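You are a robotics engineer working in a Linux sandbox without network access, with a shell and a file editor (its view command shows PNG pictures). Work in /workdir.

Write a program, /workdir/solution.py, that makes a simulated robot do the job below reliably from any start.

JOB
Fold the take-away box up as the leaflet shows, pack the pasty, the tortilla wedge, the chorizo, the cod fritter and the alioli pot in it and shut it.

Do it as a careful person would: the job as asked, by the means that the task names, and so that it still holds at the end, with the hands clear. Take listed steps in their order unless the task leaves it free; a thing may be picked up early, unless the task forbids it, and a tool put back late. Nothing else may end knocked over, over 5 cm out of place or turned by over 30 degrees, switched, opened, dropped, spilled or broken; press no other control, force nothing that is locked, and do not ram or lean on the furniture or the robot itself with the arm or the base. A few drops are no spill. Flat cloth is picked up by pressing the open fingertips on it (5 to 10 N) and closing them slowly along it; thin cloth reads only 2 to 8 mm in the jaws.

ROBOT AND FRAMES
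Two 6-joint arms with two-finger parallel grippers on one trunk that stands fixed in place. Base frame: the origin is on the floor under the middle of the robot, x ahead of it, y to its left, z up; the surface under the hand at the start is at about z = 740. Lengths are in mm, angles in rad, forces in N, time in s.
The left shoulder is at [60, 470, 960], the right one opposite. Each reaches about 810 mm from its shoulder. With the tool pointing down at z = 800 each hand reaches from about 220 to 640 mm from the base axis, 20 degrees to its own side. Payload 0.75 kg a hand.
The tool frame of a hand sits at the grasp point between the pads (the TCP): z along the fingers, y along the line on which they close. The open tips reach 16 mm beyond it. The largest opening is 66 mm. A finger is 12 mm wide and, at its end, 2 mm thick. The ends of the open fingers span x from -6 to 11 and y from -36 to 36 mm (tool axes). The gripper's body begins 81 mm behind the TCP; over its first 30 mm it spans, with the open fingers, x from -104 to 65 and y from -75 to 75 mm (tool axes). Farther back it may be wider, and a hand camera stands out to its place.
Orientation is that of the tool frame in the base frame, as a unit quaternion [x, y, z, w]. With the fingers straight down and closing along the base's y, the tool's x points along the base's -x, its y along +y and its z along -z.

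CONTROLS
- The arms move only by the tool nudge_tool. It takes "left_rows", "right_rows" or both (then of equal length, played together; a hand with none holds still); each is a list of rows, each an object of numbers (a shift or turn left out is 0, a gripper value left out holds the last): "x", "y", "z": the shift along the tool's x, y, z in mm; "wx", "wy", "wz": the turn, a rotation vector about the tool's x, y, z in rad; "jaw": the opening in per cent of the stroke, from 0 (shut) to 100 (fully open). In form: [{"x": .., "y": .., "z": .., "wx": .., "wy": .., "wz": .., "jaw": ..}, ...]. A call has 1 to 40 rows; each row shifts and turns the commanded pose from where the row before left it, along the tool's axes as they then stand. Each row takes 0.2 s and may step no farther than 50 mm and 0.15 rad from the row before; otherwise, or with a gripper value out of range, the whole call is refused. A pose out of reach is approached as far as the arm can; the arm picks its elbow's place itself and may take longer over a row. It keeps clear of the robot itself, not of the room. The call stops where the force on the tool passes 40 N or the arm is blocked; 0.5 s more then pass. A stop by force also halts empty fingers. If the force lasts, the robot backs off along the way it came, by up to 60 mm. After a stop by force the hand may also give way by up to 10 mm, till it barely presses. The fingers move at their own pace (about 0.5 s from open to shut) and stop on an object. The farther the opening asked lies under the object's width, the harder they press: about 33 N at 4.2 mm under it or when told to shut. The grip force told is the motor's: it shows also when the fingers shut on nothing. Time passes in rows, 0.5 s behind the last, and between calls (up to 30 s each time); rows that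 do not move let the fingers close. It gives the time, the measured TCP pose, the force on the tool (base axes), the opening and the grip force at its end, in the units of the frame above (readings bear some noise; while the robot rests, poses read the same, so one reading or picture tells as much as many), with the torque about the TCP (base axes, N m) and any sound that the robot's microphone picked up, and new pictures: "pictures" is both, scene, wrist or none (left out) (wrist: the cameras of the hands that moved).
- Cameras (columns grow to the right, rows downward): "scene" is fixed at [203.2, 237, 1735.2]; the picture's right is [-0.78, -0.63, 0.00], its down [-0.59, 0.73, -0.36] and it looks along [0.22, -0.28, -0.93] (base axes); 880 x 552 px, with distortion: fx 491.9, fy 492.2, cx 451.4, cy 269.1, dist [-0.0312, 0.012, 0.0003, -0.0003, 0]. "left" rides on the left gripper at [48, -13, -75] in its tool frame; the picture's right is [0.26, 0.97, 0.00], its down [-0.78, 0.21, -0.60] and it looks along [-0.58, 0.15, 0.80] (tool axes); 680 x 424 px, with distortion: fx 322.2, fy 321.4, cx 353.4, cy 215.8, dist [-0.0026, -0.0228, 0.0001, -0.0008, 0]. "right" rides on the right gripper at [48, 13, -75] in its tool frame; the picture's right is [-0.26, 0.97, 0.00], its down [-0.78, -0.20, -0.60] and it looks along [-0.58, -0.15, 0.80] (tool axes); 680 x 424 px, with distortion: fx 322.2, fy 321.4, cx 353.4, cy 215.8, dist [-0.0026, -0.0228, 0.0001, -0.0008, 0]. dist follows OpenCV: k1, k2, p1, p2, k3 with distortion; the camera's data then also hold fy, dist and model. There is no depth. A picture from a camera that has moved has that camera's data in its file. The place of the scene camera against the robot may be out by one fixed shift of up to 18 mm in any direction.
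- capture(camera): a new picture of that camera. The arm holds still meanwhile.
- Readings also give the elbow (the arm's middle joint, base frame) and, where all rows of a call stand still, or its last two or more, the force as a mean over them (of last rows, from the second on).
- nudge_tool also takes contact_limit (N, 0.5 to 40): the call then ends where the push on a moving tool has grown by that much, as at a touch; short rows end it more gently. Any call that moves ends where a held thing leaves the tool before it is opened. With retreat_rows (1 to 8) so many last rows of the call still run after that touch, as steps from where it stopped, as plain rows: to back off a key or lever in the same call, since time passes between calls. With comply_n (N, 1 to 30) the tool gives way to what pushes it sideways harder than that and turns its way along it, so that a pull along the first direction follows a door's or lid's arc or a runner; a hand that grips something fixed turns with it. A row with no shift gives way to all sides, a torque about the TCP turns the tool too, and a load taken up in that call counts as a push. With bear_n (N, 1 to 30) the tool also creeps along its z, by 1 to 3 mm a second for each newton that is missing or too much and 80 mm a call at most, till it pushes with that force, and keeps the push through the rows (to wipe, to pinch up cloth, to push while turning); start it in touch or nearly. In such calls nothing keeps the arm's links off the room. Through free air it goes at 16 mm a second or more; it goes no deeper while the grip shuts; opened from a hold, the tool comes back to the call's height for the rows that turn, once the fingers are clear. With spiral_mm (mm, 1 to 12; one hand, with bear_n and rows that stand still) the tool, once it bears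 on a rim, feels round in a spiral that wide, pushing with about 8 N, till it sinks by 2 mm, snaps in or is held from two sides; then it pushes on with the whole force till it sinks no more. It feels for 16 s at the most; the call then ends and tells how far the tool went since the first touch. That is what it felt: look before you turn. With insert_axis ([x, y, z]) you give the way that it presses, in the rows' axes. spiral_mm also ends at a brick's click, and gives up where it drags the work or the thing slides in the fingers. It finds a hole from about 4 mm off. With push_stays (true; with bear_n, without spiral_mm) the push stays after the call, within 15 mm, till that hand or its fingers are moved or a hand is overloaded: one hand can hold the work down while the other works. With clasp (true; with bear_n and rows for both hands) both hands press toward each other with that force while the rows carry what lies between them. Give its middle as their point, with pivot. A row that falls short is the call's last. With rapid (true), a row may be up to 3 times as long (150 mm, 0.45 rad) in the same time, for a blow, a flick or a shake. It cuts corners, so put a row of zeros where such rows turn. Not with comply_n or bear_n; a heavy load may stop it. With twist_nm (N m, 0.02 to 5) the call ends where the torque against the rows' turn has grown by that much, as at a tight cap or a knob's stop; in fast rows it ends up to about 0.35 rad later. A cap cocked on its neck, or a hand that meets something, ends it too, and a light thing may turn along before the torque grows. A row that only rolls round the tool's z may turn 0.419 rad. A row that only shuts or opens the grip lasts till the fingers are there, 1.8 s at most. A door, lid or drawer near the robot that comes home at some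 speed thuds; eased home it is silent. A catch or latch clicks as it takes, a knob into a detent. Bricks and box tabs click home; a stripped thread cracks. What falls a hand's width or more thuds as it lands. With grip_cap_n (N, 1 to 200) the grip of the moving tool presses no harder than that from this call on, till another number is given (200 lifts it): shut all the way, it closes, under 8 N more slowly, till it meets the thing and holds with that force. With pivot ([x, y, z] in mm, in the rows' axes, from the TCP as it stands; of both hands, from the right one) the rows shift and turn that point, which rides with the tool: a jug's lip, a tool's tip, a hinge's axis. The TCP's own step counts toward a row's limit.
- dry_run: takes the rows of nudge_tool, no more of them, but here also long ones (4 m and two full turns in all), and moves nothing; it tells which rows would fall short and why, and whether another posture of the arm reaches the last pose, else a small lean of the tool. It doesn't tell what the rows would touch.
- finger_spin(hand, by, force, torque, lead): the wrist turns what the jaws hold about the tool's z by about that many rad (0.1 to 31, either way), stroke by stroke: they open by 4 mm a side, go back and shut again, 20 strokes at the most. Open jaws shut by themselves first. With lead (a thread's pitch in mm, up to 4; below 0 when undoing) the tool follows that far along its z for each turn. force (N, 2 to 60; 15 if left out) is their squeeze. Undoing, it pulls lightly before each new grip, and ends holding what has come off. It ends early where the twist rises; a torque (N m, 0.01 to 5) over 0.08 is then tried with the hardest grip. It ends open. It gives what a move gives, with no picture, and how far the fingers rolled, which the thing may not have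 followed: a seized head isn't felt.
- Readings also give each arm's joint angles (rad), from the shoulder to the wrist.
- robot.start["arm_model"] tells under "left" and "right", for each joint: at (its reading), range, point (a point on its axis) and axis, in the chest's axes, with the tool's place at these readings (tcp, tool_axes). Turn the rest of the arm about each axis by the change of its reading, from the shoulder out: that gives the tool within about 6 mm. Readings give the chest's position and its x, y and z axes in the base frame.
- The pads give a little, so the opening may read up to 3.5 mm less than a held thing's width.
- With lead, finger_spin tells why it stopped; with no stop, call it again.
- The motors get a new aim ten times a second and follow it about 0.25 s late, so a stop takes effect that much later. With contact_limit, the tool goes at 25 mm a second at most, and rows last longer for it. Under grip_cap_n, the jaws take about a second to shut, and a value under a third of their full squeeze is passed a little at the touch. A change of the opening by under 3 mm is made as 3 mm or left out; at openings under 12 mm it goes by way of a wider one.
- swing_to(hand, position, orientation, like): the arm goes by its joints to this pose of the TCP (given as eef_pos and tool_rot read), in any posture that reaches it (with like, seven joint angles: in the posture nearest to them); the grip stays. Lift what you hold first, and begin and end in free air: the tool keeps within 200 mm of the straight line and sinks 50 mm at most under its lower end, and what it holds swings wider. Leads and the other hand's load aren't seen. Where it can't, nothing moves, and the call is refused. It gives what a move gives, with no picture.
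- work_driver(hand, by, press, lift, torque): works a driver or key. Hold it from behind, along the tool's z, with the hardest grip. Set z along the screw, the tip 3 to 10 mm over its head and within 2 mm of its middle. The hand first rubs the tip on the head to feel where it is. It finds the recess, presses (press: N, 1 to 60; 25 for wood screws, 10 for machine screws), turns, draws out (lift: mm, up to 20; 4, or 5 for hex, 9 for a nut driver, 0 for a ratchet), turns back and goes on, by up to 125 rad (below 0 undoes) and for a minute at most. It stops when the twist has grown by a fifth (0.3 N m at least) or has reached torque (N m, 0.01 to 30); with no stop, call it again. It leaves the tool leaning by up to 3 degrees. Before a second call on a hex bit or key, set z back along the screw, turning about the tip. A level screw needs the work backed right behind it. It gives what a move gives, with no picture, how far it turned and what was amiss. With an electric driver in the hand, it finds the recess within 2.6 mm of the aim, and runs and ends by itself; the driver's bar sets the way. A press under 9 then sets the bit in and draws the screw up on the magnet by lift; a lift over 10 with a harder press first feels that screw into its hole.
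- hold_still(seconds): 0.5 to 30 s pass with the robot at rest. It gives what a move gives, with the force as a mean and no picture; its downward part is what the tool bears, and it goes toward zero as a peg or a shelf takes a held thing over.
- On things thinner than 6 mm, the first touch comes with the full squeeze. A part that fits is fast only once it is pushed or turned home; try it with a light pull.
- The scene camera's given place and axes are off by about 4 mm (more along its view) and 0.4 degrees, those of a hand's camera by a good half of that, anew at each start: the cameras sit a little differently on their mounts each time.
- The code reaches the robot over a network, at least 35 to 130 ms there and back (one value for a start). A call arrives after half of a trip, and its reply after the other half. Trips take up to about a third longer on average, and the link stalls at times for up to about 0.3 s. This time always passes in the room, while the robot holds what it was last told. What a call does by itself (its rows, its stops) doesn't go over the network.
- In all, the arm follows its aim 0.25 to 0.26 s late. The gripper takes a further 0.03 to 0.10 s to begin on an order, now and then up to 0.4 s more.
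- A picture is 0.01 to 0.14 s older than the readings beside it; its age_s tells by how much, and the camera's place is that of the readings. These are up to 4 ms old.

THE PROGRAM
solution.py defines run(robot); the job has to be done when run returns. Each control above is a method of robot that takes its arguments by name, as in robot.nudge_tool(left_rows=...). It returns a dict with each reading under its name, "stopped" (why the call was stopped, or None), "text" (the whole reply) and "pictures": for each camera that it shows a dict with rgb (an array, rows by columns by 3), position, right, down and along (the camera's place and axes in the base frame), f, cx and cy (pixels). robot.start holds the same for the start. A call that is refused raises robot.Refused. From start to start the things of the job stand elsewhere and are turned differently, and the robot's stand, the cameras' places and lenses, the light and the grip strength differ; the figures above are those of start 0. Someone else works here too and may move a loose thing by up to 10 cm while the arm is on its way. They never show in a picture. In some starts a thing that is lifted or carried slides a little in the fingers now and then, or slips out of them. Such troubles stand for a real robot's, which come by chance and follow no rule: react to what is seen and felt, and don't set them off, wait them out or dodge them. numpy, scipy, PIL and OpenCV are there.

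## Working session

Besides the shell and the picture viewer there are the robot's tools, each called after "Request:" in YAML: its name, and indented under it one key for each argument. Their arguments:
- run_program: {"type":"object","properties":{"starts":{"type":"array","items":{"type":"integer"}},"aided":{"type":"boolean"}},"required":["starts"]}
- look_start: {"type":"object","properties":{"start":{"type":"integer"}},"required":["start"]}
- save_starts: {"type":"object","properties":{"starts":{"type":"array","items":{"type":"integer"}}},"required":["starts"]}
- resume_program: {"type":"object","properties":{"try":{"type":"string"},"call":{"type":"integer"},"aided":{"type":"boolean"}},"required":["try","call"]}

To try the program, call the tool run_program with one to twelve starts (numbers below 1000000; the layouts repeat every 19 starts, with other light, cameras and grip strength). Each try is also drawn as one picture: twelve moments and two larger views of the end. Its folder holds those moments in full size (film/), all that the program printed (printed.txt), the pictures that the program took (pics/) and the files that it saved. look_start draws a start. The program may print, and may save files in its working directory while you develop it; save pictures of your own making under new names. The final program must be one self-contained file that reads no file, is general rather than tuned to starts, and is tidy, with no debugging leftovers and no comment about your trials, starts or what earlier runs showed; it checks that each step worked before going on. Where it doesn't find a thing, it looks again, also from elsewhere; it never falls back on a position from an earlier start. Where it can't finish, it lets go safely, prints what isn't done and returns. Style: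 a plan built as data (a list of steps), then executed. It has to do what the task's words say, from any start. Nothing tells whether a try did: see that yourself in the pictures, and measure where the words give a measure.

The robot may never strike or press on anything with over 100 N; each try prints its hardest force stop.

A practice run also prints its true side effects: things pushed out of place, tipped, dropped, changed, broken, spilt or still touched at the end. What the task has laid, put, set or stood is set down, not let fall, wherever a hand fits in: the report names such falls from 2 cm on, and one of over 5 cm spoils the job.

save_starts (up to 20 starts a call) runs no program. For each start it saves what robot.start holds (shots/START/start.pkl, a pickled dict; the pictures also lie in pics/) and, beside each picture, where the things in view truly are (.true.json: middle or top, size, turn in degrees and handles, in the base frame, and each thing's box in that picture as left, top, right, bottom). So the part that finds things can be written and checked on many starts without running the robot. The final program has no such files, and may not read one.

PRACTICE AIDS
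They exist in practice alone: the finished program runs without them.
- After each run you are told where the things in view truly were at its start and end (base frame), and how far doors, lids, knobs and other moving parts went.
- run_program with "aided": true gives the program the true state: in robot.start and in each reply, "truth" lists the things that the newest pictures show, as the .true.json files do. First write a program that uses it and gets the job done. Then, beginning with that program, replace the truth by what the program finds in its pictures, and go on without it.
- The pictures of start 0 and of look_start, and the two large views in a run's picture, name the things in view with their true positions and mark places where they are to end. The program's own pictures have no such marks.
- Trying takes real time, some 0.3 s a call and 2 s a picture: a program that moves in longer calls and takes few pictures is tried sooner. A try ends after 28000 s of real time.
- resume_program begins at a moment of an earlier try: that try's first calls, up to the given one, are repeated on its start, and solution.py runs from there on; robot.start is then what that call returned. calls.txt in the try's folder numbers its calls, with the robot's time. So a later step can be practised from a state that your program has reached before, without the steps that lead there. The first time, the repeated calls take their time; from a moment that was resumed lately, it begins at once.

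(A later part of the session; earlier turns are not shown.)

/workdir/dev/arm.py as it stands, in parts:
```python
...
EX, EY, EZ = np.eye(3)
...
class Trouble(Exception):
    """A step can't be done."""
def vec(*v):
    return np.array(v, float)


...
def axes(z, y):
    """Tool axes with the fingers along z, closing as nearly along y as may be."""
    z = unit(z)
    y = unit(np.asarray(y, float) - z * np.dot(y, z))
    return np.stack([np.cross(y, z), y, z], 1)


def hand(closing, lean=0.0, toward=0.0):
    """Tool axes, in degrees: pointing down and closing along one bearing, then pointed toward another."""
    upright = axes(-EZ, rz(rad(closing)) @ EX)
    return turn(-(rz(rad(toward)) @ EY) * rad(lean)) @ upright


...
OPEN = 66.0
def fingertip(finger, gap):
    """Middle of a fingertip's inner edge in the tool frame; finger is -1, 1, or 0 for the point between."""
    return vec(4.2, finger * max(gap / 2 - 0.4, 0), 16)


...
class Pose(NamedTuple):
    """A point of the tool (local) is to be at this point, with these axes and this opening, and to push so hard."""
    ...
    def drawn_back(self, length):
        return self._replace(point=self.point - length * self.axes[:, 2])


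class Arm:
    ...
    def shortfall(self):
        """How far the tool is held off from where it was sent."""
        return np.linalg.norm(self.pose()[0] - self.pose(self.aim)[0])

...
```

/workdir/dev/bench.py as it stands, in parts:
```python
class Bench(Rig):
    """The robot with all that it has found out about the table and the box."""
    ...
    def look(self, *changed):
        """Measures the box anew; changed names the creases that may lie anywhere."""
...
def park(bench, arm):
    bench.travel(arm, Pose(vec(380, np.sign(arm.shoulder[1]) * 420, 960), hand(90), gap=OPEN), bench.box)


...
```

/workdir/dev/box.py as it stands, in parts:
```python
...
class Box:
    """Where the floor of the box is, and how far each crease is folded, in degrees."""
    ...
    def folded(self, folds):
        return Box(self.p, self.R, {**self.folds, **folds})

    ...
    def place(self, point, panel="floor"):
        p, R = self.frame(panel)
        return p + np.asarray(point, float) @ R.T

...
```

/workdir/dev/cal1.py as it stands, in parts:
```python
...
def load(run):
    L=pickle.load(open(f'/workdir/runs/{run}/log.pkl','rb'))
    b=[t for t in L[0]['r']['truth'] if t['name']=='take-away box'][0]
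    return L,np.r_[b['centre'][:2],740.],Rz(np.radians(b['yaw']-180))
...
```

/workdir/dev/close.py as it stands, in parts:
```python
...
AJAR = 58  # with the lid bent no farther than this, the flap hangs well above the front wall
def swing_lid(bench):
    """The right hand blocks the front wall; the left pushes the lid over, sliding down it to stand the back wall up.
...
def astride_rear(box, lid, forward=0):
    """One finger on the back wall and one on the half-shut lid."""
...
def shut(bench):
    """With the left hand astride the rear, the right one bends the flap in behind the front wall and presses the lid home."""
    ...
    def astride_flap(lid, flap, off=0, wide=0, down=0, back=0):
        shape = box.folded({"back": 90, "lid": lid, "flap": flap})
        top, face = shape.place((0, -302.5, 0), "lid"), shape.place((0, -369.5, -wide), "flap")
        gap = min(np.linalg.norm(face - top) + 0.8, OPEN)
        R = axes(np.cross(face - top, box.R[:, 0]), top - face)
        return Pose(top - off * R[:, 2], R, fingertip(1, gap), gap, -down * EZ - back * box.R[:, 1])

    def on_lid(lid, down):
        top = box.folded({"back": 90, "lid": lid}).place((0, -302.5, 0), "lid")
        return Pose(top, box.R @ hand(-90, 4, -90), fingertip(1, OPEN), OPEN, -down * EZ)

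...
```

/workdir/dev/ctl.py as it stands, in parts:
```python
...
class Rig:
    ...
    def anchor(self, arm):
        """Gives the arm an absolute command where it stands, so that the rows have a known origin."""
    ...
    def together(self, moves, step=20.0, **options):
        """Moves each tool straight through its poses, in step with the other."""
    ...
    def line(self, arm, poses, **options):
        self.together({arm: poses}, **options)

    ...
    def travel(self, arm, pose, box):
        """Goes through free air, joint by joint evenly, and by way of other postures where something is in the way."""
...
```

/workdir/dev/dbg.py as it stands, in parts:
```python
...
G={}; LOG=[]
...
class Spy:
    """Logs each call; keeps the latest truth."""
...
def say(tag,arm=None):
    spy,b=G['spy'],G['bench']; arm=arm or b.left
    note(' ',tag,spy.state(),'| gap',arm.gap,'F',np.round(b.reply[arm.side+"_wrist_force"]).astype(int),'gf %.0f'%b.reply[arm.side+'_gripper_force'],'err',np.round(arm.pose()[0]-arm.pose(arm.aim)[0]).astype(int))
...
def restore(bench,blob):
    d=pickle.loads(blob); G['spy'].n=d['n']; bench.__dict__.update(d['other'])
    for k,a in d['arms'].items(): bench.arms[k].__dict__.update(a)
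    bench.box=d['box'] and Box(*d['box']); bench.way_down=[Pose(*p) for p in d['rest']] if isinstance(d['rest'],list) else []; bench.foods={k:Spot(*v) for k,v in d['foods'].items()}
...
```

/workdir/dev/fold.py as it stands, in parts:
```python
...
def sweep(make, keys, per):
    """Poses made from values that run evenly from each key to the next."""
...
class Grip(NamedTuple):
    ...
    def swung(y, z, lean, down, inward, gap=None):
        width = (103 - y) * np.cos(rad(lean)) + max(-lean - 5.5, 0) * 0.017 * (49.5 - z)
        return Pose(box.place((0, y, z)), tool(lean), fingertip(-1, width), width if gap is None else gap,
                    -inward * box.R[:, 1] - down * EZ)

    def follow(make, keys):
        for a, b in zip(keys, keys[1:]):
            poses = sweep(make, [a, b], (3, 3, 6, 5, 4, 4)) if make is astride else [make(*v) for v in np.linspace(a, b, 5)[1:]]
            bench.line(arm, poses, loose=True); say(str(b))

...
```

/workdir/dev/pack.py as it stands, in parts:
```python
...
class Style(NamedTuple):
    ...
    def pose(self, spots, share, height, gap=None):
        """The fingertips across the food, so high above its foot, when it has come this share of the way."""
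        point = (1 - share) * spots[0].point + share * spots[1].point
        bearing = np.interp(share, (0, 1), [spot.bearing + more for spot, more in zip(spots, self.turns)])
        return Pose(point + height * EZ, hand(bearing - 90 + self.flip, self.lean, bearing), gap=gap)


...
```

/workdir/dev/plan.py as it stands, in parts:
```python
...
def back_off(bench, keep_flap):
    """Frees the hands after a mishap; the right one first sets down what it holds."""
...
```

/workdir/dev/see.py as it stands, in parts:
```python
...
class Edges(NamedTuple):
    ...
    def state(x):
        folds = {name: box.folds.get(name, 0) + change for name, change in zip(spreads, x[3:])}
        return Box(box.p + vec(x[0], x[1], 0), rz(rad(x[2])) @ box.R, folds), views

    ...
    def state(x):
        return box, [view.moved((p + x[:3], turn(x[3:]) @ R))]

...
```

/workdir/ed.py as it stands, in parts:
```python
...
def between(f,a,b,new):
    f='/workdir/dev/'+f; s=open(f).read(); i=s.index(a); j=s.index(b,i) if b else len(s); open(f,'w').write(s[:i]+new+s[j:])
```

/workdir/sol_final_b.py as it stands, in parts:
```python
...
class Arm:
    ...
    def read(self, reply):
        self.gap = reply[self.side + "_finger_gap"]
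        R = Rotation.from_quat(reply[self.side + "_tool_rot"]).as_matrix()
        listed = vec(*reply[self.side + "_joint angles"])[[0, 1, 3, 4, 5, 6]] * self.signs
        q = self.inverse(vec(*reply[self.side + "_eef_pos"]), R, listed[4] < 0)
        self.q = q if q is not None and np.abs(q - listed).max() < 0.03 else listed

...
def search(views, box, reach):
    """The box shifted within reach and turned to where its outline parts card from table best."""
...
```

```bash
cd /workdir; cat > dev/ro2.py <<'E'
import sys,re
for run in sys.argv[1:]:
    txt=open(f'/workdir/runs/{run}/log.txt').read(); txt=txt[txt.index('== roll the front'):]; txt=txt[:txt.index('== click')] if '== click' in txt else txt
    out=run[:3]+run[9:]+':'
    for l in txt.split('\n'):
        if l.startswith('TROUBLE'): out+=' TR\n   '
        m=re.match(r'  (A|E|out|\((?:90, 9|58|62|68|73|74|82|93),).*gap ([\d.]+).*gf (\d+)',l)
        if m:
            g=lambda k:(re.search(r' %s=(\d+)'%k,l) or [0,'0'])[1]
            out+=f" {m[1].strip('(,')[:2]}:{g('front')}/{g('rim')}/{g('liner')}g{float(m[2]):.0f}f{m[3]}"+(' TILT' if int((re.search(r' t(\d+) ',l) or [0,0])[1])>3 else '')
    print(out)
E
python3 dev/ro2.py 094_start107 097_start107 098_start107 | cut -c1-260
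```

```text
094107: A:74/71/0g66f1 90:91/87/10g48f0 58:91/81/36g45f0 62:91/98/39g40f2 68:87/81/44g44f28 73:87/80/51g41f28 74:89/66/67g39f27 82:89/34/104g34f28 93:89/27/112g32f29 E:89/26/113g32f28 E:89/24/114g32f28 E:90/23/116g32f27 E:89/22/117g32f27 ou:52/43/67g66f0 TR
    A:74/0/58g66f1 90:86/0/62g49f0 58:87/0/82g46f0 62:87/0/85g41f2 68:88/0/91g37f9 73:89/0/105g32f7 74:89/0/101g31f4 82:90/0/118g27f32 93:90/0/122g26f30 E:90/0/122g26f29 E:90/0/123g26f28 E:90/0/124g26f28 E:90/0/124g26f27 ou:52/0/69g66f0 TR
    A:82/0/60g66f1 90:91/0/68g48f3 58:88/0/84g45f10 62:88/0/93g42f3 68:89/0/101g37f7 73:90/0/118g28f22 74:90/0/111g34f30 82:89/0/114g34f28 93:89/0/115g34f27 E:89/0/115g34f28 E:89/0/116g34f28 E:90/0/117g33f27 E:90/0/117g33f26 ou:52/0/72g66f0 TR
    A:78/0/62g66f0 90:87/0/70g48f1 58:91/0/92g44f0 62:87/0/85g42f12 68:88/0/108g37f10 73:89/0/116g33f14 74:89/0/114g32f10 82:90/0/118g30f29 93:90/0/119g30f29 E:90/0/120g30f29 E:90/0/120g30f29 E:90/0/121g30f28 E:90/0/123g30f28 ou:52/0/73g66f0 TR
   
097107: A:75/70/0g66f1 90:91/88/8g49f0 58:90/97/29g46f10 62:88/97/40g41f4 68:90/97/48g36f3 73:88/51/93g33f14 74:89/47/97g32f16 82:89/32/114g29f30 93:89/31/116g29f28 E:89/30/117g29f28 E:90/29/117g29f28 E:90/28/119g28f27 E:90/23/124g28f32 ou:52/43/68g66f0 TR
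    A:73/43/60g66f2 90:86/50/64g48f0 58:87/47/76g45f1 62:86/46/80g41f2 68:89/20/115g33f24 73:86/8/107g38f30 74:86/6/110g37f28 82:86/6/110g37f29 93:86/6/110g37f29 E:86/6/110g37f28 E:86/6/110g37f28 E:86/6/110g37f28 E:86/6/110g37f29 ou:51/28/71g66f0 TR
    A:82/28/67g66f0 90:91/28/73g48f1 TR
    A:79/30/67g66f0 90:87/31/74g49f0 58:86/29/84g46f2 62:88/38/88g41f2 68:88/33/101g36f6 73:89/22/112g34f20 74:89/22/114g33f19 82:90/19/117g33f31 93:90/18/119g32f29 E:90/16/120g32f29 E:90/16/120g32f29 E:90/15/121g32f29 E:90/15/122g32f28 ou:52/28/71g66f0 TR
   
098107: A:75/71/0g66f1 90:91/86/9g48f1 58:91/82/36g45f1 62:91/98/37g40f2 68:90/98/46g35f3 90:68/80/34g48f4 TILT 58:76/76/40g47f13 62:81/43/79g44f16 68:80/27/101g40f30 90:70/50/48g49f1 58:78/40/62g46f8 62:77/31/83g43f16 68:77/20/97g42f28 73:88/60/96g29f1 74:88/
    A:80/39/56g66f1 90:91/35/66g49f0 58:91/27/91g46f0 62:88/32/97g42f7 68:89/33/105g37f14 90:91/29/69g48f0 58:91/27/93g44f0 62:83/25/74g42f10 68:84/8/93g40f30 90:91/29/70g48f0 58:91/23/94g45f0 62:88/31/99g42f5 68:89/33/104g38f14 73:89/41/108g31f5 74:89/48/105g
    A:81/32/65g66f0 90:91/32/70g48f1 58:91/26/92g45f0 62:89/28/101g42f12 68:89/31/107g37f13 90:88/34/79g48f1 58:89/32/89g46f3 62:88/33/98g41f4 68:89/32/108g37f7 73:89/50/102g31f1 74:89/49/104g29f0 82:90/43/114g24f17 93:90/34/124g22f32 E:90/34/124g22f32 E:90/34
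    A:73/35/67g66f1 90:84/36/72g49f0 58:86/44/78g46f1 62:87/42/92g40f2 68:88/34/106g36f7 90:87/34/78g48f1 58:88/16/106g42f23 62:87/14/100g42f11 68:89/4/112g40f27 90:92/28/72g48f0 TR
   
```

```bash
cd /workdir
python3 - <<'E'
from ed import *
between('fold.py','    halfway = 68, 21','    for down, inward in ((0, 3)','''    keys = [(55.5, 47, 10, 5, 10), (58, 34, 2, 12, 8), (62, 26, -4, 16, 7), (68, 21, -7, 14, 6), (73, 14, -7, 12, 6), (74, 4, -7, 12, 6)]
    for a, b in zip(keys, keys[1:]):
        follow(swung, [a, b])
        if arm.gap > swung(*b).gap + 5:  # squeezing on would fold the wrong crease
            raise Trouble("the liner is wedged in the jaws")
    follow(swung, [keys[-1], (82, 4, -7, 2, 4), (93, 4, -7, 0, 3)])
''')
E
cat > dev/e20.py <<'E'
def run(robot):
    spy=G['spy']=Spy(robot); L=pickle.load(open('/workdir/runs/101_start301/log.pkl','rb'))
    def show(tag,r):
        T=spy.things; g=lambda n:T.get('take-away box '+n,{}).get('centre')
        print(tag,spy.state(),'gap',r['right_finger_gap'],'gf',r['right_gripper_force'],'R',r['right_eef_pos'],'F',np.round(r['right_wrist_force']).astype(int),'flap',g('lid flap'),'rim',g('wall top'))
    show('start',robot.start); print('  101:',L[411][2]['right_eef_pos'],L[411][2]['left_eef_pos'],'here',robot.start['left_eef_pos'])
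    for i in range(413,422):
        n,k,r=L[i-1]; r2=getattr(spy,n)(**{**k,'pictures':'both'}); show(i,r2); print('  101:',r['right_eef_pos'])
E
cd dev; cat arm.py ctl.py box.py see.py bench.py fold.py lid.py pack.py close.py plan.py dbg.py e20.py > ../solution.py
```

```text
(no output)
```

Request:
resume_program:
  try: "100_start301"
  call: 418
  aided: true

```text
start 301: the program ran to its end; ended at 1191 s after 9 calls; force stops 0; side effects: none; picture: runs/102_start301/film.png
truly, at the start (base frame, mm): take-away box middle [419.0, 214.0, 741.0], turned 169.0 degrees; pasty middle [278.0, -305.0, 754.0], turned -86.0 degrees; take-away box inside top [419.0, 212.0, 743.0], turned 169.0 degrees; tortilla wedge middle [340.0, -305.0, 757.0], turned -90.0 degrees; chorizo middle [402.0, -305.0, 756.0], turned -96.0 degrees; cod fritter middle [460.0, -305.0, 758.0], turned -82.0 degrees; alioli pot middle [522.0, -305.0, 759.0], turned -90.0 degrees; take-away box back wall middle [396.0, 90.0, 741.0], turned to -0.0 degrees (shut 90.0, open 0.0); take-away box lid middle [374.0, -29.0, 741.0], turned to 0.0 degrees (shut 90.0, open 0.0); take-away box right back ear middle [278.0, 113.0, 741.0], turned to 0.0 degrees (shut 90.0, open 0.0); take-away box right lid wing middle [265.0, -11.0, 741.0], turned to 0.0 degrees (shut 90.0, open 0.0); take-away box left back ear middle [515.0, 68.0, 741.0], turned to 0.0 degrees (shut 90.0, open 0.0); take-away box left lid wing middle [483.0, -52.0, 741.0], turned to 0.0 degrees (shut 90.0, open 0.0); take-away box right side middle [301.0, 236.0, 741.0], turned to 0.0 degrees (shut 90.0, open 0.0); black order tray middle [400.0, -305.0, 746.0], turned -90.0 degrees; take-away box lid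 flap middle [353.0, -143.0, 741.0], turned to 0.0 degrees (shut 90.0, open 0.0)
truly, at the end (base frame, mm): take-away box middle [377.0, 15.0, 741.0], turned -2.0 degrees; take-away box inside top [377.0, 17.0, 743.0], turned -2.0 degrees; take-away box wall top middle [373.0, -83.0, 790.0], turned to 83.4 degrees (shut 90.0, open 0.0); take-away box back wall middle [381.0, 118.0, 766.0], turned to 87.3 degrees (shut 90.0, open 0.0); take-away box lid flap middle [373.0, -75.0, 773.0], turned to 87.7 degrees (shut 90.0, open 0.0); take-away box inner wall middle [373.0, -80.0, 767.0], turned to 95.7 degrees (shut 90.0, open 0.0); take-away box front wall middle [373.0, -87.0, 766.0], turned to 89.4 degrees (shut 90.0, open 0.0); take-away box lid middle [377.0, 22.0, 791.0], turned to 91.8 degrees (shut 90.0, open 0.0); take-away box right lid wing middle [468.0, 15.0, 772.0], turned to 91.0 degrees (shut 90.0, open 0.0); take-away box right side middle [473.0, 11.0, 766.0], turned to 89.4 degrees (shut 90.0, open 0.0); take-away box left lid wing middle [286.0, 22.0, 772.0], turned to 94.5 degrees (shut 90.0, open 0.0); take-away box left side middle [280.0, 19.0, 766.0], turned to 89.4 degrees (shut 90.0, open 0.0); black order tray middle [400.0, -305.0, 746.0], turned -90.0 degrees; box leaflet middle [673.0, 43.0, 873.0], turned -94.0 degrees
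truly, parts that move: take-away box back wall turns from 90 (shut) to 0 (open) degrees: -0 at the start, -0.2 to 90.5 on the way, 87.3 at the end; take-away box lid turns from 90 (shut) to 0 (open) degrees: 0 at the start, 0 to 91.8 on the way, 91.8 at the end; take-away box right back ear turns from 90 (shut) to 0 (open) degrees: 0 at the start, -8.1 to 154.9 on the way, 90 at the end; take-away box right lid wing turns from 90 (shut) to 0 (open) degrees: 0 at the start, 0 to 158.4 on the way, 91 at the end; take-away box left back ear turns from 90 (shut) to 0 (open) degrees: 0 at the start, -0.9 to 142.1 on the way, 90 at the end; take-away box left lid wing turns from 90 (shut) to 0 (open) degrees: 0 at the start, 0 to 160 on the way, 94.5 at the end; take-away box right side turns from 90 (shut) to 0 (open) degrees: 0 at the start, 0 to 139.8 on the way, 89.4 at the end; take-away box lid flap turns from 90 (shut) to 0 (open) degrees: 0 at the start, -10.5 to 136.7 on the way, 87.7 at the end
start #0 box [377, 18, 741] y-181 t0 flap=78 back=90 nbe=90 rim=83 fbe=90 lid=68 liner=96 front=90 nfe=90 gap 60.8 gf 0.1 R [376.9, -49.1, 860.8] F [ 9 10 -1] flap [375.0, -71.0, 845.0] rim [374.0, -80.0, 790.0]
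  101: [377.6, -48.2, 860.0] [385.9, 128.3, 795.6] here [386.3, 124.8, 796.4]
413 #1 box [377, 19, 741] y-182 t0 flap=108 back=86 rim=83 lid=75 liner=96 front=90 fw=95 ns=89 fs=89 gap 43.3 gf 0.6 R [378.5, -45.3, 850.4] F [ 8  7 -2] flap [375.0, -59.0, 831.0] rim [374.0, -79.0, 790.0]
  101: [378.3, -43.7, 849.0]
414 #2 box [377, 19, 741] y-182 t0 flap=108 back=86 rim=83 liner=96 front=90 lid=81 fw=95 ns=89 fs=89 gap 43.3 gf 0.9 R [378.6, -51.3, 830.7] F [ 0 -1  5] flap [375.0, -63.0, 812.0] rim [374.0, -79.0, 790.0]
  101: [378.8, -50.2, 828.0]
415 #3 box [377, 19, 741] y-182 t0 flap=109 back=87 rim=83 liner=96 front=90 lid=85 fw=94 ns=89 fs=89 gap 43.4 gf 1.4 R [379.1, -53.7, 818.5] F [ 0 -1  4] flap [375.0, -64.0, 799.0] rim [375.0, -80.0, 790.0]
  101: [378.6, -53.4, 818.6]
416 #4 box [377, 15, 741] y-182 t0 back=89 flap=93 rim=83 front=89 lid=83 nw=91 fw=94 ns=89 fs=89 gap 65.9 gf 0.1 R [375.4, -59.1, 827.1] F [-6 -6  1] flap [373.0, -75.0, 798.0] rim [373.0, -83.0, 790.0]
  101: [374.7, -58.3, 825.4]
417 #5 box [377, 15, 741] y-182 t0 back=89 rim=83 flap=92 liner=96 front=89 lid=87 nw=91 fw=94 ns=89 fs=89 gap 65.9 gf 0.0 R [375.0, -62.5, 815.4] F [2 2 4] flap [373.0, -76.0, 782.0] rim [373.0, -83.0, 790.0]
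  101: [374.4, -60.6, 814.8]
418 #6 box [377, 15, 741] y-182 t0 rim=83 back=90 flap=89 liner=96 front=89 lid=91 nw=91 fw=94 ns=89 fs=89 gap 65.9 gf 0.1 R [375.1, -63.4, 802.8] F [1 1 4] flap [373.0, -76.0, 766.0] rim [373.0, -83.0, 790.0]
  101: [374.8, -61.3, 800.6]
419 #7 box [377, 15, 741] y-182 t0 rim=83 back=90 liner=96 flap=89 front=89 lid=91 nw=91 ns=89 fw=94 fs=89 gap 65.9 gf 0.0 R [375.0, -64.5, 800.6] F [-3 -2 13] flap [373.0, -76.0, 763.0] rim [373.0, -83.0, 790.0]
  101: [374.9, -61.5, 800.2]
420 #8 box [377, 15, 741] y-182 t0 rim=83 liner=96 flap=89 front=89 lid=91 back=90 nw=91 ns=89 fw=94 fs=89 gap 65.9 gf 0.0 R [375.0, -64.5, 800.6] F [-2 -2 13] flap [373.0, -76.0, 763.0] rim [373.0, -83.0, 790.0]
  101: [374.9, -61.5, 800.3]
421 #9 box [377, 15, 741] y-182 t0 rim=83 back=87 flap=88 liner=96 front=89 lid=92 nw=91 ns=89 fw=94 fs=89 gap 65.9 gf 0.0 R [378.2, -67.9, 897.7] F [ 1  2 -4] flap [373.0, -75.0, 773.0] rim [373.0, -83.0, 790.0]
  101: [377.2, -67.4, 895.5]
```

```bash
cd /workdir; grep -n "def take_command" -A8 dev/arm.py; grep -n "def read" -A6 dev/arm.py; grep -n "def plan" -A22 dev/arm.py; grep -n "def look" -A52 dev/bench.py
cat > dev/e21.py <<'E'
def run(robot):
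    spy=G['spy']=Spy(robot); r=robot.start; T=spy.things; g=lambda n:T.get('take-away box '+n,{}).get('centre')
    print('start',spy.state(),'R',r['right_eef_pos'],'F',r['right_wrist_force'],'flap',g('lid flap'),'rim',g('wall top'),'lid',g('lid'))
    spy.start=pickle.load(open('/workdir/shots/0/start.pkl','rb')); bench=G['bench']=Bench(spy)
    restore(bench,pickle.load(open('/workdir/runs/101_start301/marks.pkl','rb'))['shut the box']); bench.reply=r
    try:
        for arm in bench.arms.values(): arm.read(r)
        for arm in bench.arms.values(): bench.anchor(arm); arm.aim=arm.q.copy(); arm.push=np.zeros(3)
        say('anchored',bench.right)
        for arm in (bench.left,bench.right):
            here = Pose(*arm.pose(arm.aim), np.zeros(3))
            bench.line(arm, [here.drawn_back(length) for length in (0, 10, 90)], step=15); say('off', arm)
        bench.box = bench.box.folded({"back": 89, "lid": 92, "flap": 87}); park(bench, bench.right)
        bench.look('back','lid','flap')
        back_off(bench,True); bench.look('back','lid','flap')
        shut(bench); bench.look('back','lid','flap')
    except Exception: print(traceback.format_exc()[-300:])
    finally: open('log.txt','w').write(''.join(LOG))
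E
cd dev; cat arm.py ctl.py box.py see.py bench.py fold.py lid.py pack.py close.py plan.py dbg.py e21.py > ../solution.py
```

```text
247:    def take_command(self, q):
248-        """Notes a joint command that was reached by other means than a known path."""
249-        ahead, behind = self.lag(q)
250-        self.command, self.aim, self.strained, self.pushed_at, self.push = q, self.q, self.q, None, np.zeros(3)
251-        self.heading = np.clip((behind - (self.q - q)) / (behind - ahead), 0, 1)
252-
253-    def step(self, command):
254-        """The shift and turn from the present command to this one, in the tool's axes."""
255-        (p, R), (P, Q) = self.forward(self.command), self.forward(command)
139:    def read(self, reply):
140-        self.gap = reply[self.side + "_finger_gap"]
141-        R = Rotation.from_quat(reply[self.side + "_tool_rot"]).as_matrix()
142-        listed = vec(*reply[self.side + "_joint angles"])[[0, 1, 3, 4, 5, 6]] * self.signs
143-        q = self.inverse(vec(*reply[self.side + "_eef_pos"]), R, listed[4] < 0)
144-        self.q = q if q is not None and np.abs(q - listed).max() < 0.03 else listed
145-
239:    def plan(self, q, point=None, push=np.zeros(3)):
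240-        """The joint command under which the soft joints run on to these readings and push so hard."""
241-        strained = q if point is None else q + self.strain(q, point, push)
242-        self.heading = np.clip(self.heading + (strained - self.strained) / 0.003, 0, 1)
243-        self.aim, self.strained, self.pushed_at, self.push = q, strained, point, push
244-        ahead, behind = self.lag(strained)
245-        return strained - behind + self.heading * (behind - ahead)
246-
247-    def take_command(self, q):
248-        """Notes a joint command that was reached by other means than a known path."""
249-        ahead, behind = self.lag(q)
250-        self.command, self.aim, self.strained, self.pushed_at, self.push = q, self.q, self.q, None, np.zeros(3)
251-        self.heading = np.clip((behind - (self.q - q)) / (behind - ahead), 0, 1)
252-
253-    def step(self, command):
254-        """The shift and turn from the present command to this one, in the tool's axes."""
255-        (p, R), (P, Q) = self.forward(self.command), self.forward(command)
256-        return R.T @ (P - p), turn_vector(R.T @ Q)
257-
258-    def row(self, command, gap):
259-        row = dict(zip(("x", "y", "z", "wx", "wy", "wz"), map(float, np.concatenate(self.step(command)))))
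260-        if gap is not None:
261-            row["jaw"] = float(np.clip(gap / OPEN * 100, 0, 100))
41:    def look(self, *changed):
42-        """Measures the box anew; changed names the creases that may lie anywhere."""
43-        middle = (2 * self.box.p + self.box.place((0, -246, 0), "lid")) / 3
44-        for vantage in (self.vantage, (380, 135, 65), (400, 70, 55)):
45-            self.watch(self.left, middle, *vantage)
46-            views = self.views(self.left, "both")
47-            for lost in (False, True):
48-                spreads = {**dict.fromkeys(self.box.folds, 7 if lost else 2), **dict.fromkeys(changed, 10)}
49-                box = fit_box(views, search(views, self.box, 140) if lost else self.box, spreads)
50-                for panel in changed:
51-                    box = fit_box(views, scan_fold(views, box, panel), spreads)
52-                borne, belied = np.sum([agreement(view, box) for view in views], 0)
53-                report(self, box, borne, belied, views)
54-                if borne > 80 and belied < 0.12 * borne:
55-                    self.box = box
56-                    return box
57-        raise Trouble("the box can't be made out")
58-
59-    def overview(self):
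60-        return View(self.robot.capture(camera="scene")["pictures"]["scene"], self.scene, self.white["scene"])
61-
62-    def approach(self, arm, pose):
63-        """Takes the hand to a pose beside the box, and makes sure that the box has stayed meanwhile."""
64-        self.travel(arm, pose, self.box)
65-        borne, belied = agreement(self.overview(), self.box); note(f'  approach {borne}/{belied}')
66-        if belied > 12 + 0.3 * borne:
67-            raise Trouble("the box has been moved")
68-
69-    def press(self, arm, pose, force):
70-        """Sets the fingertips down from above on the card at this pose, and presses."""
71-        self.approach(arm, pose.raised(72))
72-        self.line(arm, [pose.raised(8)], step=15)
73-        self.line(arm, [pose, pose._replace(push=-force * EZ)], step=3)
74-
75-    def lift_off(self, arm):
76-        here = Pose(*arm.pose(arm.aim), np.zeros(3))
77-        self.line(arm, [here.raised(height) for height in (0, 8, 85)], step=15)
78-
79-
80-def table_edge(view):
81-    """The x at which the bright table begins."""
82-    xs = np.arange(130.0, 380, 2)
83-    points = np.stack(np.meshgrid(xs, np.arange(-200.0, 550, 10), [TABLE]), -1)[:, :, 0]
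84-    profile = np.percentile(sample(view.light, view.project(points)), 75, axis=0)
85-    return xs[2 + np.argmax(profile[4:] - profile[:-4])]
86-
87-
88-def find_blank(bench):
89-    """Finds the flat blank in the scene picture, with the arms drawn aside if they hide too much of it."""
90-    for arm in bench.arms.values():
91-        bench.anchor(arm)
92-    for arm in (None, bench.left, bench.right):
93-        if arm:
```

Request:
resume_program:
  try: "100_start301"
  call: 425
  aided: true

```text
start 301: the program ran to its end; ended at 1298 s after 47 calls; force stops 0; side effects: none; picture: runs/103_start301/film.png
truly, at the start (base frame, mm): take-away box middle [419.0, 214.0, 741.0], turned 169.0 degrees; pasty middle [278.0, -305.0, 754.0], turned -86.0 degrees; take-away box inside top [419.0, 212.0, 743.0], turned 169.0 degrees; tortilla wedge middle [340.0, -305.0, 757.0], turned -90.0 degrees; chorizo middle [402.0, -305.0, 756.0], turned -96.0 degrees; cod fritter middle [460.0, -305.0, 758.0], turned -82.0 degrees; alioli pot middle [522.0, -305.0, 759.0], turned -90.0 degrees; take-away box back wall middle [396.0, 90.0, 741.0], turned to -0.0 degrees (shut 90.0, open 0.0); take-away box lid middle [374.0, -29.0, 741.0], turned to 0.0 degrees (shut 90.0, open 0.0); take-away box right back ear middle [278.0, 113.0, 741.0], turned to 0.0 degrees (shut 90.0, open 0.0); take-away box right lid wing middle [265.0, -11.0, 741.0], turned to 0.0 degrees (shut 90.0, open 0.0); take-away box left back ear middle [515.0, 68.0, 741.0], turned to 0.0 degrees (shut 90.0, open 0.0); take-away box left lid wing middle [483.0, -52.0, 741.0], turned to 0.0 degrees (shut 90.0, open 0.0); take-away box right side middle [301.0, 236.0, 741.0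], turned to 0.0 degrees (shut 90.0, open 0.0); black order tray middle [400.0, -305.0, 746.0], turned -90.0 degrees; take-away box lid flap middle [353.0, -143.0, 741.0], turned to 0.0 degrees (shut 90.0, open 0.0)
truly, at the end (base frame, mm): take-away box inside top [377.0, 12.0, 743.0], turned -3.0 degrees; black order tray middle [400.0, -305.0, 746.0], turned -90.0 degrees; take-away box back wall middle [383.0, 113.0, 766.0], turned to 87.7 degrees (shut 90.0, open 0.0); take-away box lid middle [377.0, 17.0, 786.0], turned to 94.3 degrees (shut 90.0, open 0.0); take-away box left lid wing middle [286.0, 20.0, 767.0], turned to 94.3 degrees (shut 90.0, open 0.0); take-away box left side middle [280.0, 16.0, 766.0], turned to 89.6 degrees (shut 90.0, open 0.0); take-away box right lid wing middle [468.0, 10.0, 767.0], turned to 90.9 degrees (shut 90.0, open 0.0); take-away box right side middle [473.0, 5.0, 766.0], turned to 89.6 degrees (shut 90.0, open 0.0); take-away box wall top middle [371.0, -88.0, 789.0], turned to 93.9 degrees (shut 90.0, open 0.0); take-away box lid flap middle [371.0, -80.0, 763.0], turned to 85.5 degrees (shut 90.0, open 0.0); take-away box inner wall middle [371.0, -84.0, 765.0], turned to 85.2 degrees (shut 90.0, open 0.0); take-away box front wall middle [371.0, -91.0, 766.0], turned to 89.4 degrees (shut 90.0, open 0.0); box leaflet middle [673.0, 43.0, 873.0], turned -94.0 degrees
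truly, parts that move: take-away box back wall turns from 90 (shut) to 0 (open) degrees: -0 at the start, -0 to 90.5 on the way, 87.7 at the end; take-away box lid turns from 90 (shut) to 0 (open) degrees: 0 at the start, 0 to 94.3 on the way, 94.3 at the end; take-away box right back ear turns from 90 (shut) to 0 (open) degrees: 0 at the start, 0 to 0 on the way, 0 at the end; take-away box right lid wing turns from 90 (shut) to 0 (open) degrees: 0 at the start, 0 to 91 on the way, 90.9 at the end; take-away box left back ear turns from 90 (shut) to 0 (open) degrees: 0 at the start, 0 to 0 on the way, 0 at the end; take-away box left lid wing turns from 90 (shut) to 0 (open) degrees: 0 at the start, 0 to 95 on the way, 94.3 at the end; take-away box right side turns from 90 (shut) to 0 (open) degrees: 0 at the start, 0 to 89.6 on the way, 89.6 at the end; take-away box lid flap turns from 90 (shut) to 0 (open) degrees: 0 at the start, 0 to 109 on the way, 85.5 at the end
start #0 box [377, 15, 741] y-182 t0 back=86 flap=88 rim=93 liner=86 front=89 lid=82 fw=95 ns=89 fs=89 R [376.3, -49.7, 831.3] F [-2.9, -2.7, 40.2] flap [374.0, -74.0, 808.0] rim [373.0, -83.0, 789.0] lid [378.0, 25.0, 808.0]
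```

```bash
cd /workdir; R=$(ls runs | tail -1); sed 's/\(nfe\|ffe\|nbe\|fbe\|ns\|fs\)=[0-9()]* //g' runs/$R/log.txt | cut -c1-190
```

```text
  anchored #393 box [377, 16, 741] y-182 t0 back=86 flap=88 rim=94 liner=85 front=89 lid=82 fw=95 | gap 65.9 F [-2 -3 -3] gf 0 err [0 0 0]
  off #394 box [377, 16, 741] y-182 t0 flap=88 rim=94 liner=85 front=89 lid=82 back=86 fw=95 | gap 57.3 F [ 6 -4 -6] gf 0 err [0 1 1]
  off #395 box [377, 16, 741] y-182 t0 back=86 flap=88 rim=94 lid=82 liner=85 front=89 fw=95 | gap 65.9 F [ 1  1 -6] gf 0 err [1 0 1]
scan back 88 0;scan lid 80 -341;scan flap 72 0;  look #398 313/0 [376.2  16.4] 177.9 d [-0.8  0.4] -0.1 back=87(86) lid=81(82) flap=86(88) front=88(89) rim=83(94) liner=97 nw=91(91) fw=91(95
scan back 88 0;scan lid 80 -175;scan flap 72 0;  look #410 320/0 [376.5  16.9] 177.9 d [-0.5  0.9] -0.1 back=87(86) lid=81(82) flap=82(88) front=88(89) rim=83(94) liner=97 nw=90(91) fw=91(95
  approach 130/0
  stop #413 box [377, 16, 741] y-182 t0 front=89 rim=94 flap=88 lid=82 nw=91 fw=95 back=86 | gap 0.0 F [-5 -4  4] gf 26 err [-1  0  0]
  under #415 box [378, 16, 741] y-182 t0 front=89 rim=94 flap=88 back=86 lid=82 nw=91 fw=95 | gap 28.0 F [-5  4  3] gf 0 err [1 1 1]
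  (np.float64(87.01595616365783), np.float64(81.1251848770945), 12, 32, 28, 0, 0, 0) #416 box [378, 16, 741] y-182 t0 front=89 rim=94 back=86 flap=88 lid=82 nw=91 fw=95 | gap 28.1 F [-4  3  
  (91, 33, 12, 32, 33, 7, 0, 1) #417 box [378, 16, 741] y-182 t0 front=89 rim=94 back=86 flap=88 lid=82 fw=95 nw=91 | gap 31.1 F [ 5 -2 -6] gf 0 err [-6 -3 -4]
  (91, 35, 45, 34, 66.0, 7, 0, 0) #418 box [378, 16, 741] y-182 t0 front=89 rim=94 back=86 flap=88 lid=82 fw=95 nw=91 | gap 65.9 F [ 0  0 -6] gf 0 err [-5 -3 -3]
  (91, 48, 45, 42, 66.0, 6, 0, 2) #419 box [378, 16, 741] y-182 t0 front=89 rim=94 back=86 flap=88 lid=82 fw=95 nw=91 | gap 65.9 F [-1  1 -5] gf 0 err [-4  1 -4]
  (91, 58, 45, 49, 66.0, 6, 0, 1) #420 box [378, 16, 741] y-182 t0 front=89 rim=94 back=86 flap=88 lid=82 nw=91 fw=95 | gap 65.9 F [ 1  1 -6] gf 0 err [-4  1 -6]
  astride #421 box [378, 16, 741] y-182 t0 front=89 rim=94 back=86 flap=88 lid=82 nw=91 fw=95 | gap 59.9 F [1 0 2] gf 0 err [-2  2 -6]
  (65, np.float64(76.0), 0, 10, 0, 0) #425 box [378, 16, 741] y-182 t0 back=86 flap=88 rim=94 lid=82 front=89 nw=91 fw=95 | gap 63.8 F [ 9 13 -2] gf 0 err [0 0 1]
  (69, 76, 0, 4, 1, 0) #426 box [378, 16, 741] y-182 t0 back=86 flap=88 rim=94 lid=82 front=89 nw=91 fw=95 | gap 58.0 F [ 8 11 -2] gf 0 err [ 1 -1 -1]
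  (71, 110, 0, 0, 2, 5) #427 box [380, 17, 741] y-182 t0 back=86 flap=88 rim=94 lid=82 front=89 nw=91 fw=94 | gap 43.4 F [ 7  4 -1] gf 2 err [ 1 -3  0]
  (78, 110, 0, 0, 2, 5) #428 box [379, 18, 741] y-182 t0 back=87 flap=96 rim=94 front=89 lid=86 nw=91 fw=94 | gap 43.1 F [ 1 -1  4] gf 1 err [ 1 -2  0]
  (81.5, 106, 0, 0, 2, 5) #429 box [380, 18, 741] y-183 t0 back=87 rim=94 flap=98 front=89 lid=89 nw=91 fw=94 | gap 43.3 F [ 0 -1  4] gf 1 err [ 1  0 -2]
  open #430 box [377, 11, 741] y-183 t0 back=87 flap=91 rim=94 front=89 lid=85 nw=91 fw=94 | gap 65.9 F [-6 -7  2] gf 0 err [-2  2 -1]
  (85, 4) #431 box [377, 11, 741] y-183 t0 back=88 rim=94 flap=90 front=89 lid=89 nw=91 fw=94 | gap 65.9 F [1 2 4] gf 0 err [-2 -1 -3]
  (90, 4) #432 box [377, 11, 741] y-183 t0 rim=94 back=89 flap=86 front=89 lid=93 nw=91 fw=94 | gap 65.9 F [0 1 5] gf 0 err [-2 -2 -4]
  (90, 15) #433 box [377, 11, 741] y-183 t0 rim=94 back=88 flap=86 front=89 lid=94 nw=91 fw=94 | gap 65.9 F [ 0  0 14] gf 0 err [-2 -2 -4]
  off #434 box [377, 11, 741] y-183 t0 rim=94 flap=86 front=89 lid=94 back=88 nw=91 fw=94 | gap 57.3 F [ 7 -4 -5] gf 0 err [ 2  2 -2]
  off #435 box [377, 11, 741] y-183 t0 rim=94 back=88 front=89 flap=86 lid=94 nw=91 fw=94 | gap 65.9 F [ 1  1 -6] gf 0 err [3 0 0]
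scan back 88 0;scan lid 88 0;scan flap 56 0;  look #438 332/0 [375.9  11.4] 177.2 d [-1.1  0.4] 0.2 back=88(88) lid=88(94) flap=87(86) front=88(89) rim=83(94) liner=97(85) nw=90(91) fw=91(94
```

```bash
cd /workdir; grep -n "def shortfall" -A6 dev/arm.py; grep -n "^def hand" -A8 dev/arm.py; grep -n "^def fingertip" -A6 dev/arm.py; sed -n 15,42p dev/box.py; cd dev; cat arm.py ctl.py box.py > /tmp/t.py; cat >> /tmp/t.py <<'E'
np.set_printoptions(precision=2,suppress=True)
box=Box(vec(0,0,0),np.eye(3))
for lid,flap in((78,110),(81.5,106)):
    shape = box.folded({"back": 90, "lid": lid, "flap": flap})
    top, face = shape.place((0, -302.5, 0), "lid"), shape.place((0, -369.5, 0), "flap")
    R = axes(np.cross(face - top, box.R[:, 0]), top - face)
    print(top,face,np.linalg.norm(face-top)+.8,R[:,1],R[:,2],'tip',shape.place((0,-382,0),'flap'))
for l in (4,30): print(hand(-90,l,-90)[:,1],hand(-90,l,-90)[:,2])
E
python3 /tmp/t.py
```

```text
193:    def shortfall(self):
194-        """How far the tool is held off from where it was sent."""
195-        return np.linalg.norm(self.pose()[0] - self.pose(self.aim)[0])
196-
197-    def balls(self, q, gap):
198-        points, _, p, R = self.chain(q + self.errors[:6])
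199-        local = hand_balls(gap)
76:def hand(closing, lean=0.0, toward=0.0):
77-    """Tool axes, in degrees: pointing down and closing along one bearing, then pointed toward another."""
78-    upright = axes(-EZ, rz(rad(closing)) @ EX)
79-    return turn(-(rz(rad(toward)) @ EY) * rad(lean)) @ upright
80-
81-
82-def camera_place(picture):
83-    """The place and axes (right, down, along) that are given with a picture."""
84-    u, _, v = np.linalg.svd(np.transpose([picture["right"], picture["down"], picture["along"]]))
--
102:def hand_balls(gap):
103-    """Balls that enclose the hand, in the tool frame: middle and radius."""
104-    fingers = [(x, side * (gap / 2 + y), z, r) for side in (-1, 1)
105-               for x, y, z, r in ((4, 2, 11, 6), (4, 5, -4, 11), (2, 9, -26, 17), (0, 12, -55, 23))]
106-    body = [(0, y, -103, 30) for y in (-48, 0, 48)] + [(48, y, -80, 22) for y in (-15, 15)]
107-    return np.array(fingers + body + [(-45, 0, -108, 30), (-78, 0, -108, 28), (0, 0, -150, 40)], float)
108-
109-
110-class Pose(NamedTuple):
97:def fingertip(finger, gap):
98-    """Middle of a fingertip's inner edge in the tool frame; finger is -1, 1, or 0 for the point between."""
99-    return vec(4.2, finger * max(gap / 2 - 0.4, 0), 16)
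100-
101-
102-def hand_balls(gap):
103-    """Balls that enclose the hand, in the tool frame: middle and radius."""
    The origin is the middle of the floor; y points to the front wall and x to the far side.
    """
    panels = {
        "floor": (None, (0, 0), (0, 1), mirrored([(96.5, 101.5), (96.5, -101.5)])),
        "front": ("floor", (0, 101.5), (0, 1), mirrored([(97, 149.5), (97, 101.5)])),
        "rim": ("front", (0, 149.5), (0, 1), mirrored([(93, 156.3), (93, 149.5)])),
        "liner": ("rim", (0, 156.3), (0, 1),
                  mirrored([(37, 203), (38, 206), (70, 206), (71, 203), (91, 203), (93, 156.3)])),
        "back": ("floor", (0, -101.5), (0, -1), mirrored([(96.5, -101.5), (96.5, -149.5)])),
        "lid": ("back", (0, -149.5), (0, -1), mirrored([(92, -149.5), (92, -342.5)])),
        "flap": ("lid", (0, -342.5), (0, -1), mirrored([(89, -342.5), (76, -382.5)])),
    }
    paired = {
        "side": ("floor", (96.5, 0), (1, 0), [(96.5, 100), (144.5, 100), (144.5, -100), (96.5, -100)]),
        "front ear": ("side", (121, 98), (0, 1), [(99, 158), (133, 158), (143, 138), (143, 98), (99, 98)]),
        "back ear": ("side", (121, -98), (0, -1), [(99, -98), (143, -98), (143, -134), (133, -154), (99, -154)]),
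        "wing": ("lid", (92, -255), (1, 0),
                 [(92, -154), (105, -160.5), (116, -171), (132, -198), (132, -321), (92, -337)]),
    }
    for where, sign in (("near ", -1), ("far ", 1)):
        for name, (parent, point, out, outline) in paired.items():
            flip = vec(sign, 1)
            panels[where + name] = (where + parent if parent in paired else parent, flip * point, flip * out,
                                    (flip * outline)[::sign])
    return {name: (parent, vec(*point, CARD / 2), vec(*out, 0), np.array(outline, float))
            for name, (parent, point, out, outline) in panels.items()}


[ 0.   47.84 82.78] [ 0.   85.01 62.68] 43.05108043398996 [ 0.   -0.88  0.48] [ 0.   -0.48 -0.88] tip [ 0.   83.27 50.3 ]
[ 0.  49.6 73.6] [ 0.   87.34 51.06] 44.76108825336394 [ 0.   -0.86  0.51] [ 0.   -0.51 -0.86] tip [ 0.   85.71 38.67]
[ 0.   -1.    0.07] [ 0.   -0.07 -1.  ]
[ 0.   -0.87  0.5 ] [ 0.   -0.5  -0.87]
```

```bash
cd /workdir; python3 - <<'E'
from ed import *
between('close.py','    def on_lid(lid, down):','    for arm in (left, right):\n        here','''    def on_lid(lid, lean, gap, down, back):
        top = box.folded({"back": 90, "lid": lid}).place((0, -302.5, 0), "lid")
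        return Pose(top, box.R @ hand(-90, lean, -90), fingertip(1, gap), gap, -down * EZ - back * box.R[:, 1])

    def follow(make, keys, per, rear):
        for k in range(len(keys) - 1):
            poses = sweep(make, keys[k:k + 2], per)
            backing = [astride_rear(box, *values) for values in np.linspace(*rear[k:k + 2], len(poses) + 1)[1:]]
            bench.together({right: poses, left: backing}, loose=True); say(str(keys[k + 1]), right)
            if right.shortfall() > 13:
                raise Trouble("the flap has caught on the front wall")

    swing_lid(bench)
    bend = np.clip(box.folds["flap"], 45, 76)
    tuck = [(62, bend, 42, 10, 0, 0), (65, bend, 0, 10, 0, 0), (69, 76, 0, 4, 1, 0), (71, 110, 0, 0, 2, 5),
            (78, 110, 0, 0, 2, 5), (81.5, 106, 0, 0, 2, 5)]
    # The hand rolls round its upper fingertip and opens little by little, so that the lid can't spring up meanwhile.
    press = [(81.5, 30, 44, 2, 5), (82, 17, 44, 3, 2), (85, 4, OPEN, 4, 0), (90, 4, OPEN, 4, 0), (90, 4, OPEN, 15, 0)]
    bench.travel(right, astride_flap(*tuck[0]), box.folded({"back": 90, "lid": 62}))
    follow(astride_flap, tuck, (2, 5, 10, 5, 2, 2), [(AJAR, 0)] * 3 + [(60, 5), (65, 5), (66, 5)])
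    follow(on_lid, press, (1.5, 3, 3.5, 4, 3), [(66, 5), (66, 2)] + [(66, 0)] * 3)
''')
E
cd dev; cat arm.py ctl.py box.py see.py bench.py fold.py lid.py pack.py close.py plan.py dbg.py e21.py > ../solution.py
```

```text
(no output)
```

Request:
resume_program:
  try: "100_start301"
  call: 425
  aided: true

```text
start 301: the program ran to its end; ended at 1299 s after 47 calls; force stops 0; side effects: none; picture: runs/104_start301/film.png
truly, at the start (base frame, mm): take-away box middle [419.0, 214.0, 741.0], turned 169.0 degrees; pasty middle [278.0, -305.0, 754.0], turned -86.0 degrees; take-away box inside top [419.0, 212.0, 743.0], turned 169.0 degrees; tortilla wedge middle [340.0, -305.0, 757.0], turned -90.0 degrees; chorizo middle [402.0, -305.0, 756.0], turned -96.0 degrees; cod fritter middle [460.0, -305.0, 758.0], turned -82.0 degrees; alioli pot middle [522.0, -305.0, 759.0], turned -90.0 degrees; take-away box back wall middle [396.0, 90.0, 741.0], turned to -0.0 degrees (shut 90.0, open 0.0); take-away box lid middle [374.0, -29.0, 741.0], turned to 0.0 degrees (shut 90.0, open 0.0); take-away box right back ear middle [278.0, 113.0, 741.0], turned to 0.0 degrees (shut 90.0, open 0.0); take-away box right lid wing middle [265.0, -11.0, 741.0], turned to 0.0 degrees (shut 90.0, open 0.0); take-away box left back ear middle [515.0, 68.0, 741.0], turned to 0.0 degrees (shut 90.0, open 0.0); take-away box left lid wing middle [483.0, -52.0, 741.0], turned to 0.0 degrees (shut 90.0, open 0.0); take-away box right side middle [301.0, 236.0, 741.0], turned to 0.0 degrees (shut 90.0, open 0.0); black order tray middle [400.0, -305.0, 746.0], turned -90.0 degrees; take-away box lid flap middle [353.0, -143.0, 741.0], turned to 0.0 degrees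 (shut 90.0, open 0.0)
truly, at the end (base frame, mm): take-away box inside top [380.0, 18.0, 743.0], turned -3.0 degrees; black order tray middle [400.0, -305.0, 746.0], turned -90.0 degrees; take-away box back wall middle [385.0, 119.0, 766.0], turned to 87.5 degrees (shut 90.0, open 0.0); take-away box lid middle [380.0, 23.0, 786.0], turned to 94.4 degrees (shut 90.0, open 0.0); take-away box left lid wing middle [289.0, 25.0, 767.0], turned to 94.4 degrees (shut 90.0, open 0.0); take-away box left side middle [283.0, 21.0, 766.0], turned to 89.6 degrees (shut 90.0, open 0.0); take-away box right lid wing middle [471.0, 16.0, 767.0], turned to 91.0 degrees (shut 90.0, open 0.0); take-away box right side middle [476.0, 11.0, 766.0], turned to 89.6 degrees (shut 90.0, open 0.0); take-away box wall top middle [374.0, -82.0, 789.0], turned to 93.9 degrees (shut 90.0, open 0.0); take-away box lid flap middle [375.0, -74.0, 763.0], turned to 85.3 degrees (shut 90.0, open 0.0); take-away box inner wall middle [375.0, -78.0, 765.0], turned to 85.2 degrees (shut 90.0, open 0.0); take-away box front wall middle [374.0, -85.0, 766.0], turned to 89.4 degrees (shut 90.0, open 0.0); box leaflet middle [673.0, 43.0, 873.0], turned -94.0 degrees
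truly, parts that move: take-away box back wall turns from 90 (shut) to 0 (open) degrees: -0 at the start, -0 to 88.1 on the way, 87.5 at the end; take-away box lid turns from 90 (shut) to 0 (open) degrees: 0 at the start, 0 to 94.5 on the way, 94.4 at the end; take-away box right back ear turns from 90 (shut) to 0 (open) degrees: 0 at the start, 0 to 0 on the way, 0 at the end; take-away box right lid wing turns from 90 (shut) to 0 (open) degrees: 0 at the start, 0 to 91 on the way, 91 at the end; take-away box left back ear turns from 90 (shut) to 0 (open) degrees: 0 at the start, 0 to 0 on the way, 0 at the end; take-away box left lid wing turns from 90 (shut) to 0 (open) degrees: 0 at the start, 0 to 94.6 on the way, 94.4 at the end; take-away box right side turns from 90 (shut) to 0 (open) degrees: 0 at the start, 0 to 89.6 on the way, 89.6 at the end; take-away box lid flap turns from 90 (shut) to 0 (open) degrees: 0 at the start, 0 to 97.4 on the way, 85.3 at the end
start #0 box [377, 15, 741] y-182 t0 back=86 flap=88 rim=93 front=89 lid=82 nw=91 fw=95 fs=89 R [376.3, -49.7, 831.3] F [-2.9, -2.7, 40.2] flap [374.0, -74.0, 808.0] rim [373.0, -83.0, 789.0] lid [378.0, 25.0, 808.0]
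```

```bash
cd /workdir; R=$(ls runs | tail -1); sed 's/\(nfe\|ffe\|nbe\|fbe\|ns\|fs\|nw\|fw\)=[0-9()]* //g' runs/$R/log.txt | cut -c1-170 | tail -n +14
```

```text
  astride #421 box [377, 16, 741] y-182 t0 front=89 rim=94 back=86 flap=88 lid=82 | gap 59.9 F [ 1 -2  3] gf 0 err [-2  2 -7]
  (65, np.float64(76.0), 0, 10, 0, 0) #425 box [377, 16, 741] y-182 t0 back=86 flap=88 rim=94 lid=82 front=89 | gap 63.8 F [ 9 12 -2] gf 0 err [ 0 -1  0]
  (69, 76, 0, 4, 1, 0) #426 box [377, 16, 741] y-182 t0 back=86 flap=88 rim=94 lid=82 front=89 | gap 58.0 F [ 7 10 -2] gf 0 err [ 1 -1 -2]
  (71, 110, 0, 0, 2, 5) #427 box [381, 18, 741] y-182 t0 back=86 flap=88 rim=94 lid=82 front=89 | gap 43.3 F [6 4 0] gf 2 err [ 1 -3  0]
  (78, 110, 0, 0, 2, 5) #428 box [380, 18, 741] y-182 t0 flap=94 back=87 rim=94 front=89 lid=85 | gap 43.0 F [ 1 -1  4] gf 1 err [ 1 -2  0]
  (81.5, 106, 0, 0, 2, 5) #429 box [379, 18, 741] y-183 t0 flap=97 back=87 rim=94 front=89 lid=87 | gap 46.1 F [ 1 -1  3] gf 1 err [ 0  1 -1]
  (82, 17, 44, 3, 2) #430 box [379, 16, 741] y-183 t0 flap=90 back=87 rim=94 front=89 lid=86 | gap 43.3 F [-6 -8  2] gf 0 err [ 0  0 -1]
  (85, 4, 66.0, 4, 0) #431 box [379, 16, 741] y-183 t0 rim=94 back=87 flap=90 front=89 lid=89 | gap 65.9 F [-6 -8  2] gf 0 err [-2  0 -2]
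  (90, 4, 66.0, 4, 0) #432 box [379, 16, 741] y-183 t0 rim=94 back=88 flap=86 front=89 lid=94 | gap 65.9 F [-2 -2  5] gf 0 err [-3 -1 -4]
  (90, 4, 66.0, 15, 0) #433 box [379, 16, 741] y-183 t0 rim=94 back=88 flap=85 front=89 lid=94 | gap 65.9 F [ 2  5 14] gf 0 err [-3 -1 -4]
  off #434 box [379, 16, 741] y-183 t0 rim=94 flap=85 front=89 lid=94 back=88 | gap 57.3 F [ 6 -4 -5] gf 0 err [ 1  0 -1]
  off #435 box [379, 16, 741] y-183 t0 rim=94 back=88 front=89 flap=85 lid=94 | gap 65.9 F [ 2  2 -6] gf 0 err [1 0 0]
scan back 88 0;scan lid 88 0;scan flap 56 0;  look #438 305/0 [378.6  17.1] 177.4 d [-0.4  1.1] 0.4 back=88(88) lid=88(94) flap=87(85) front=88(89) rim=83(94) liner=97(85
```

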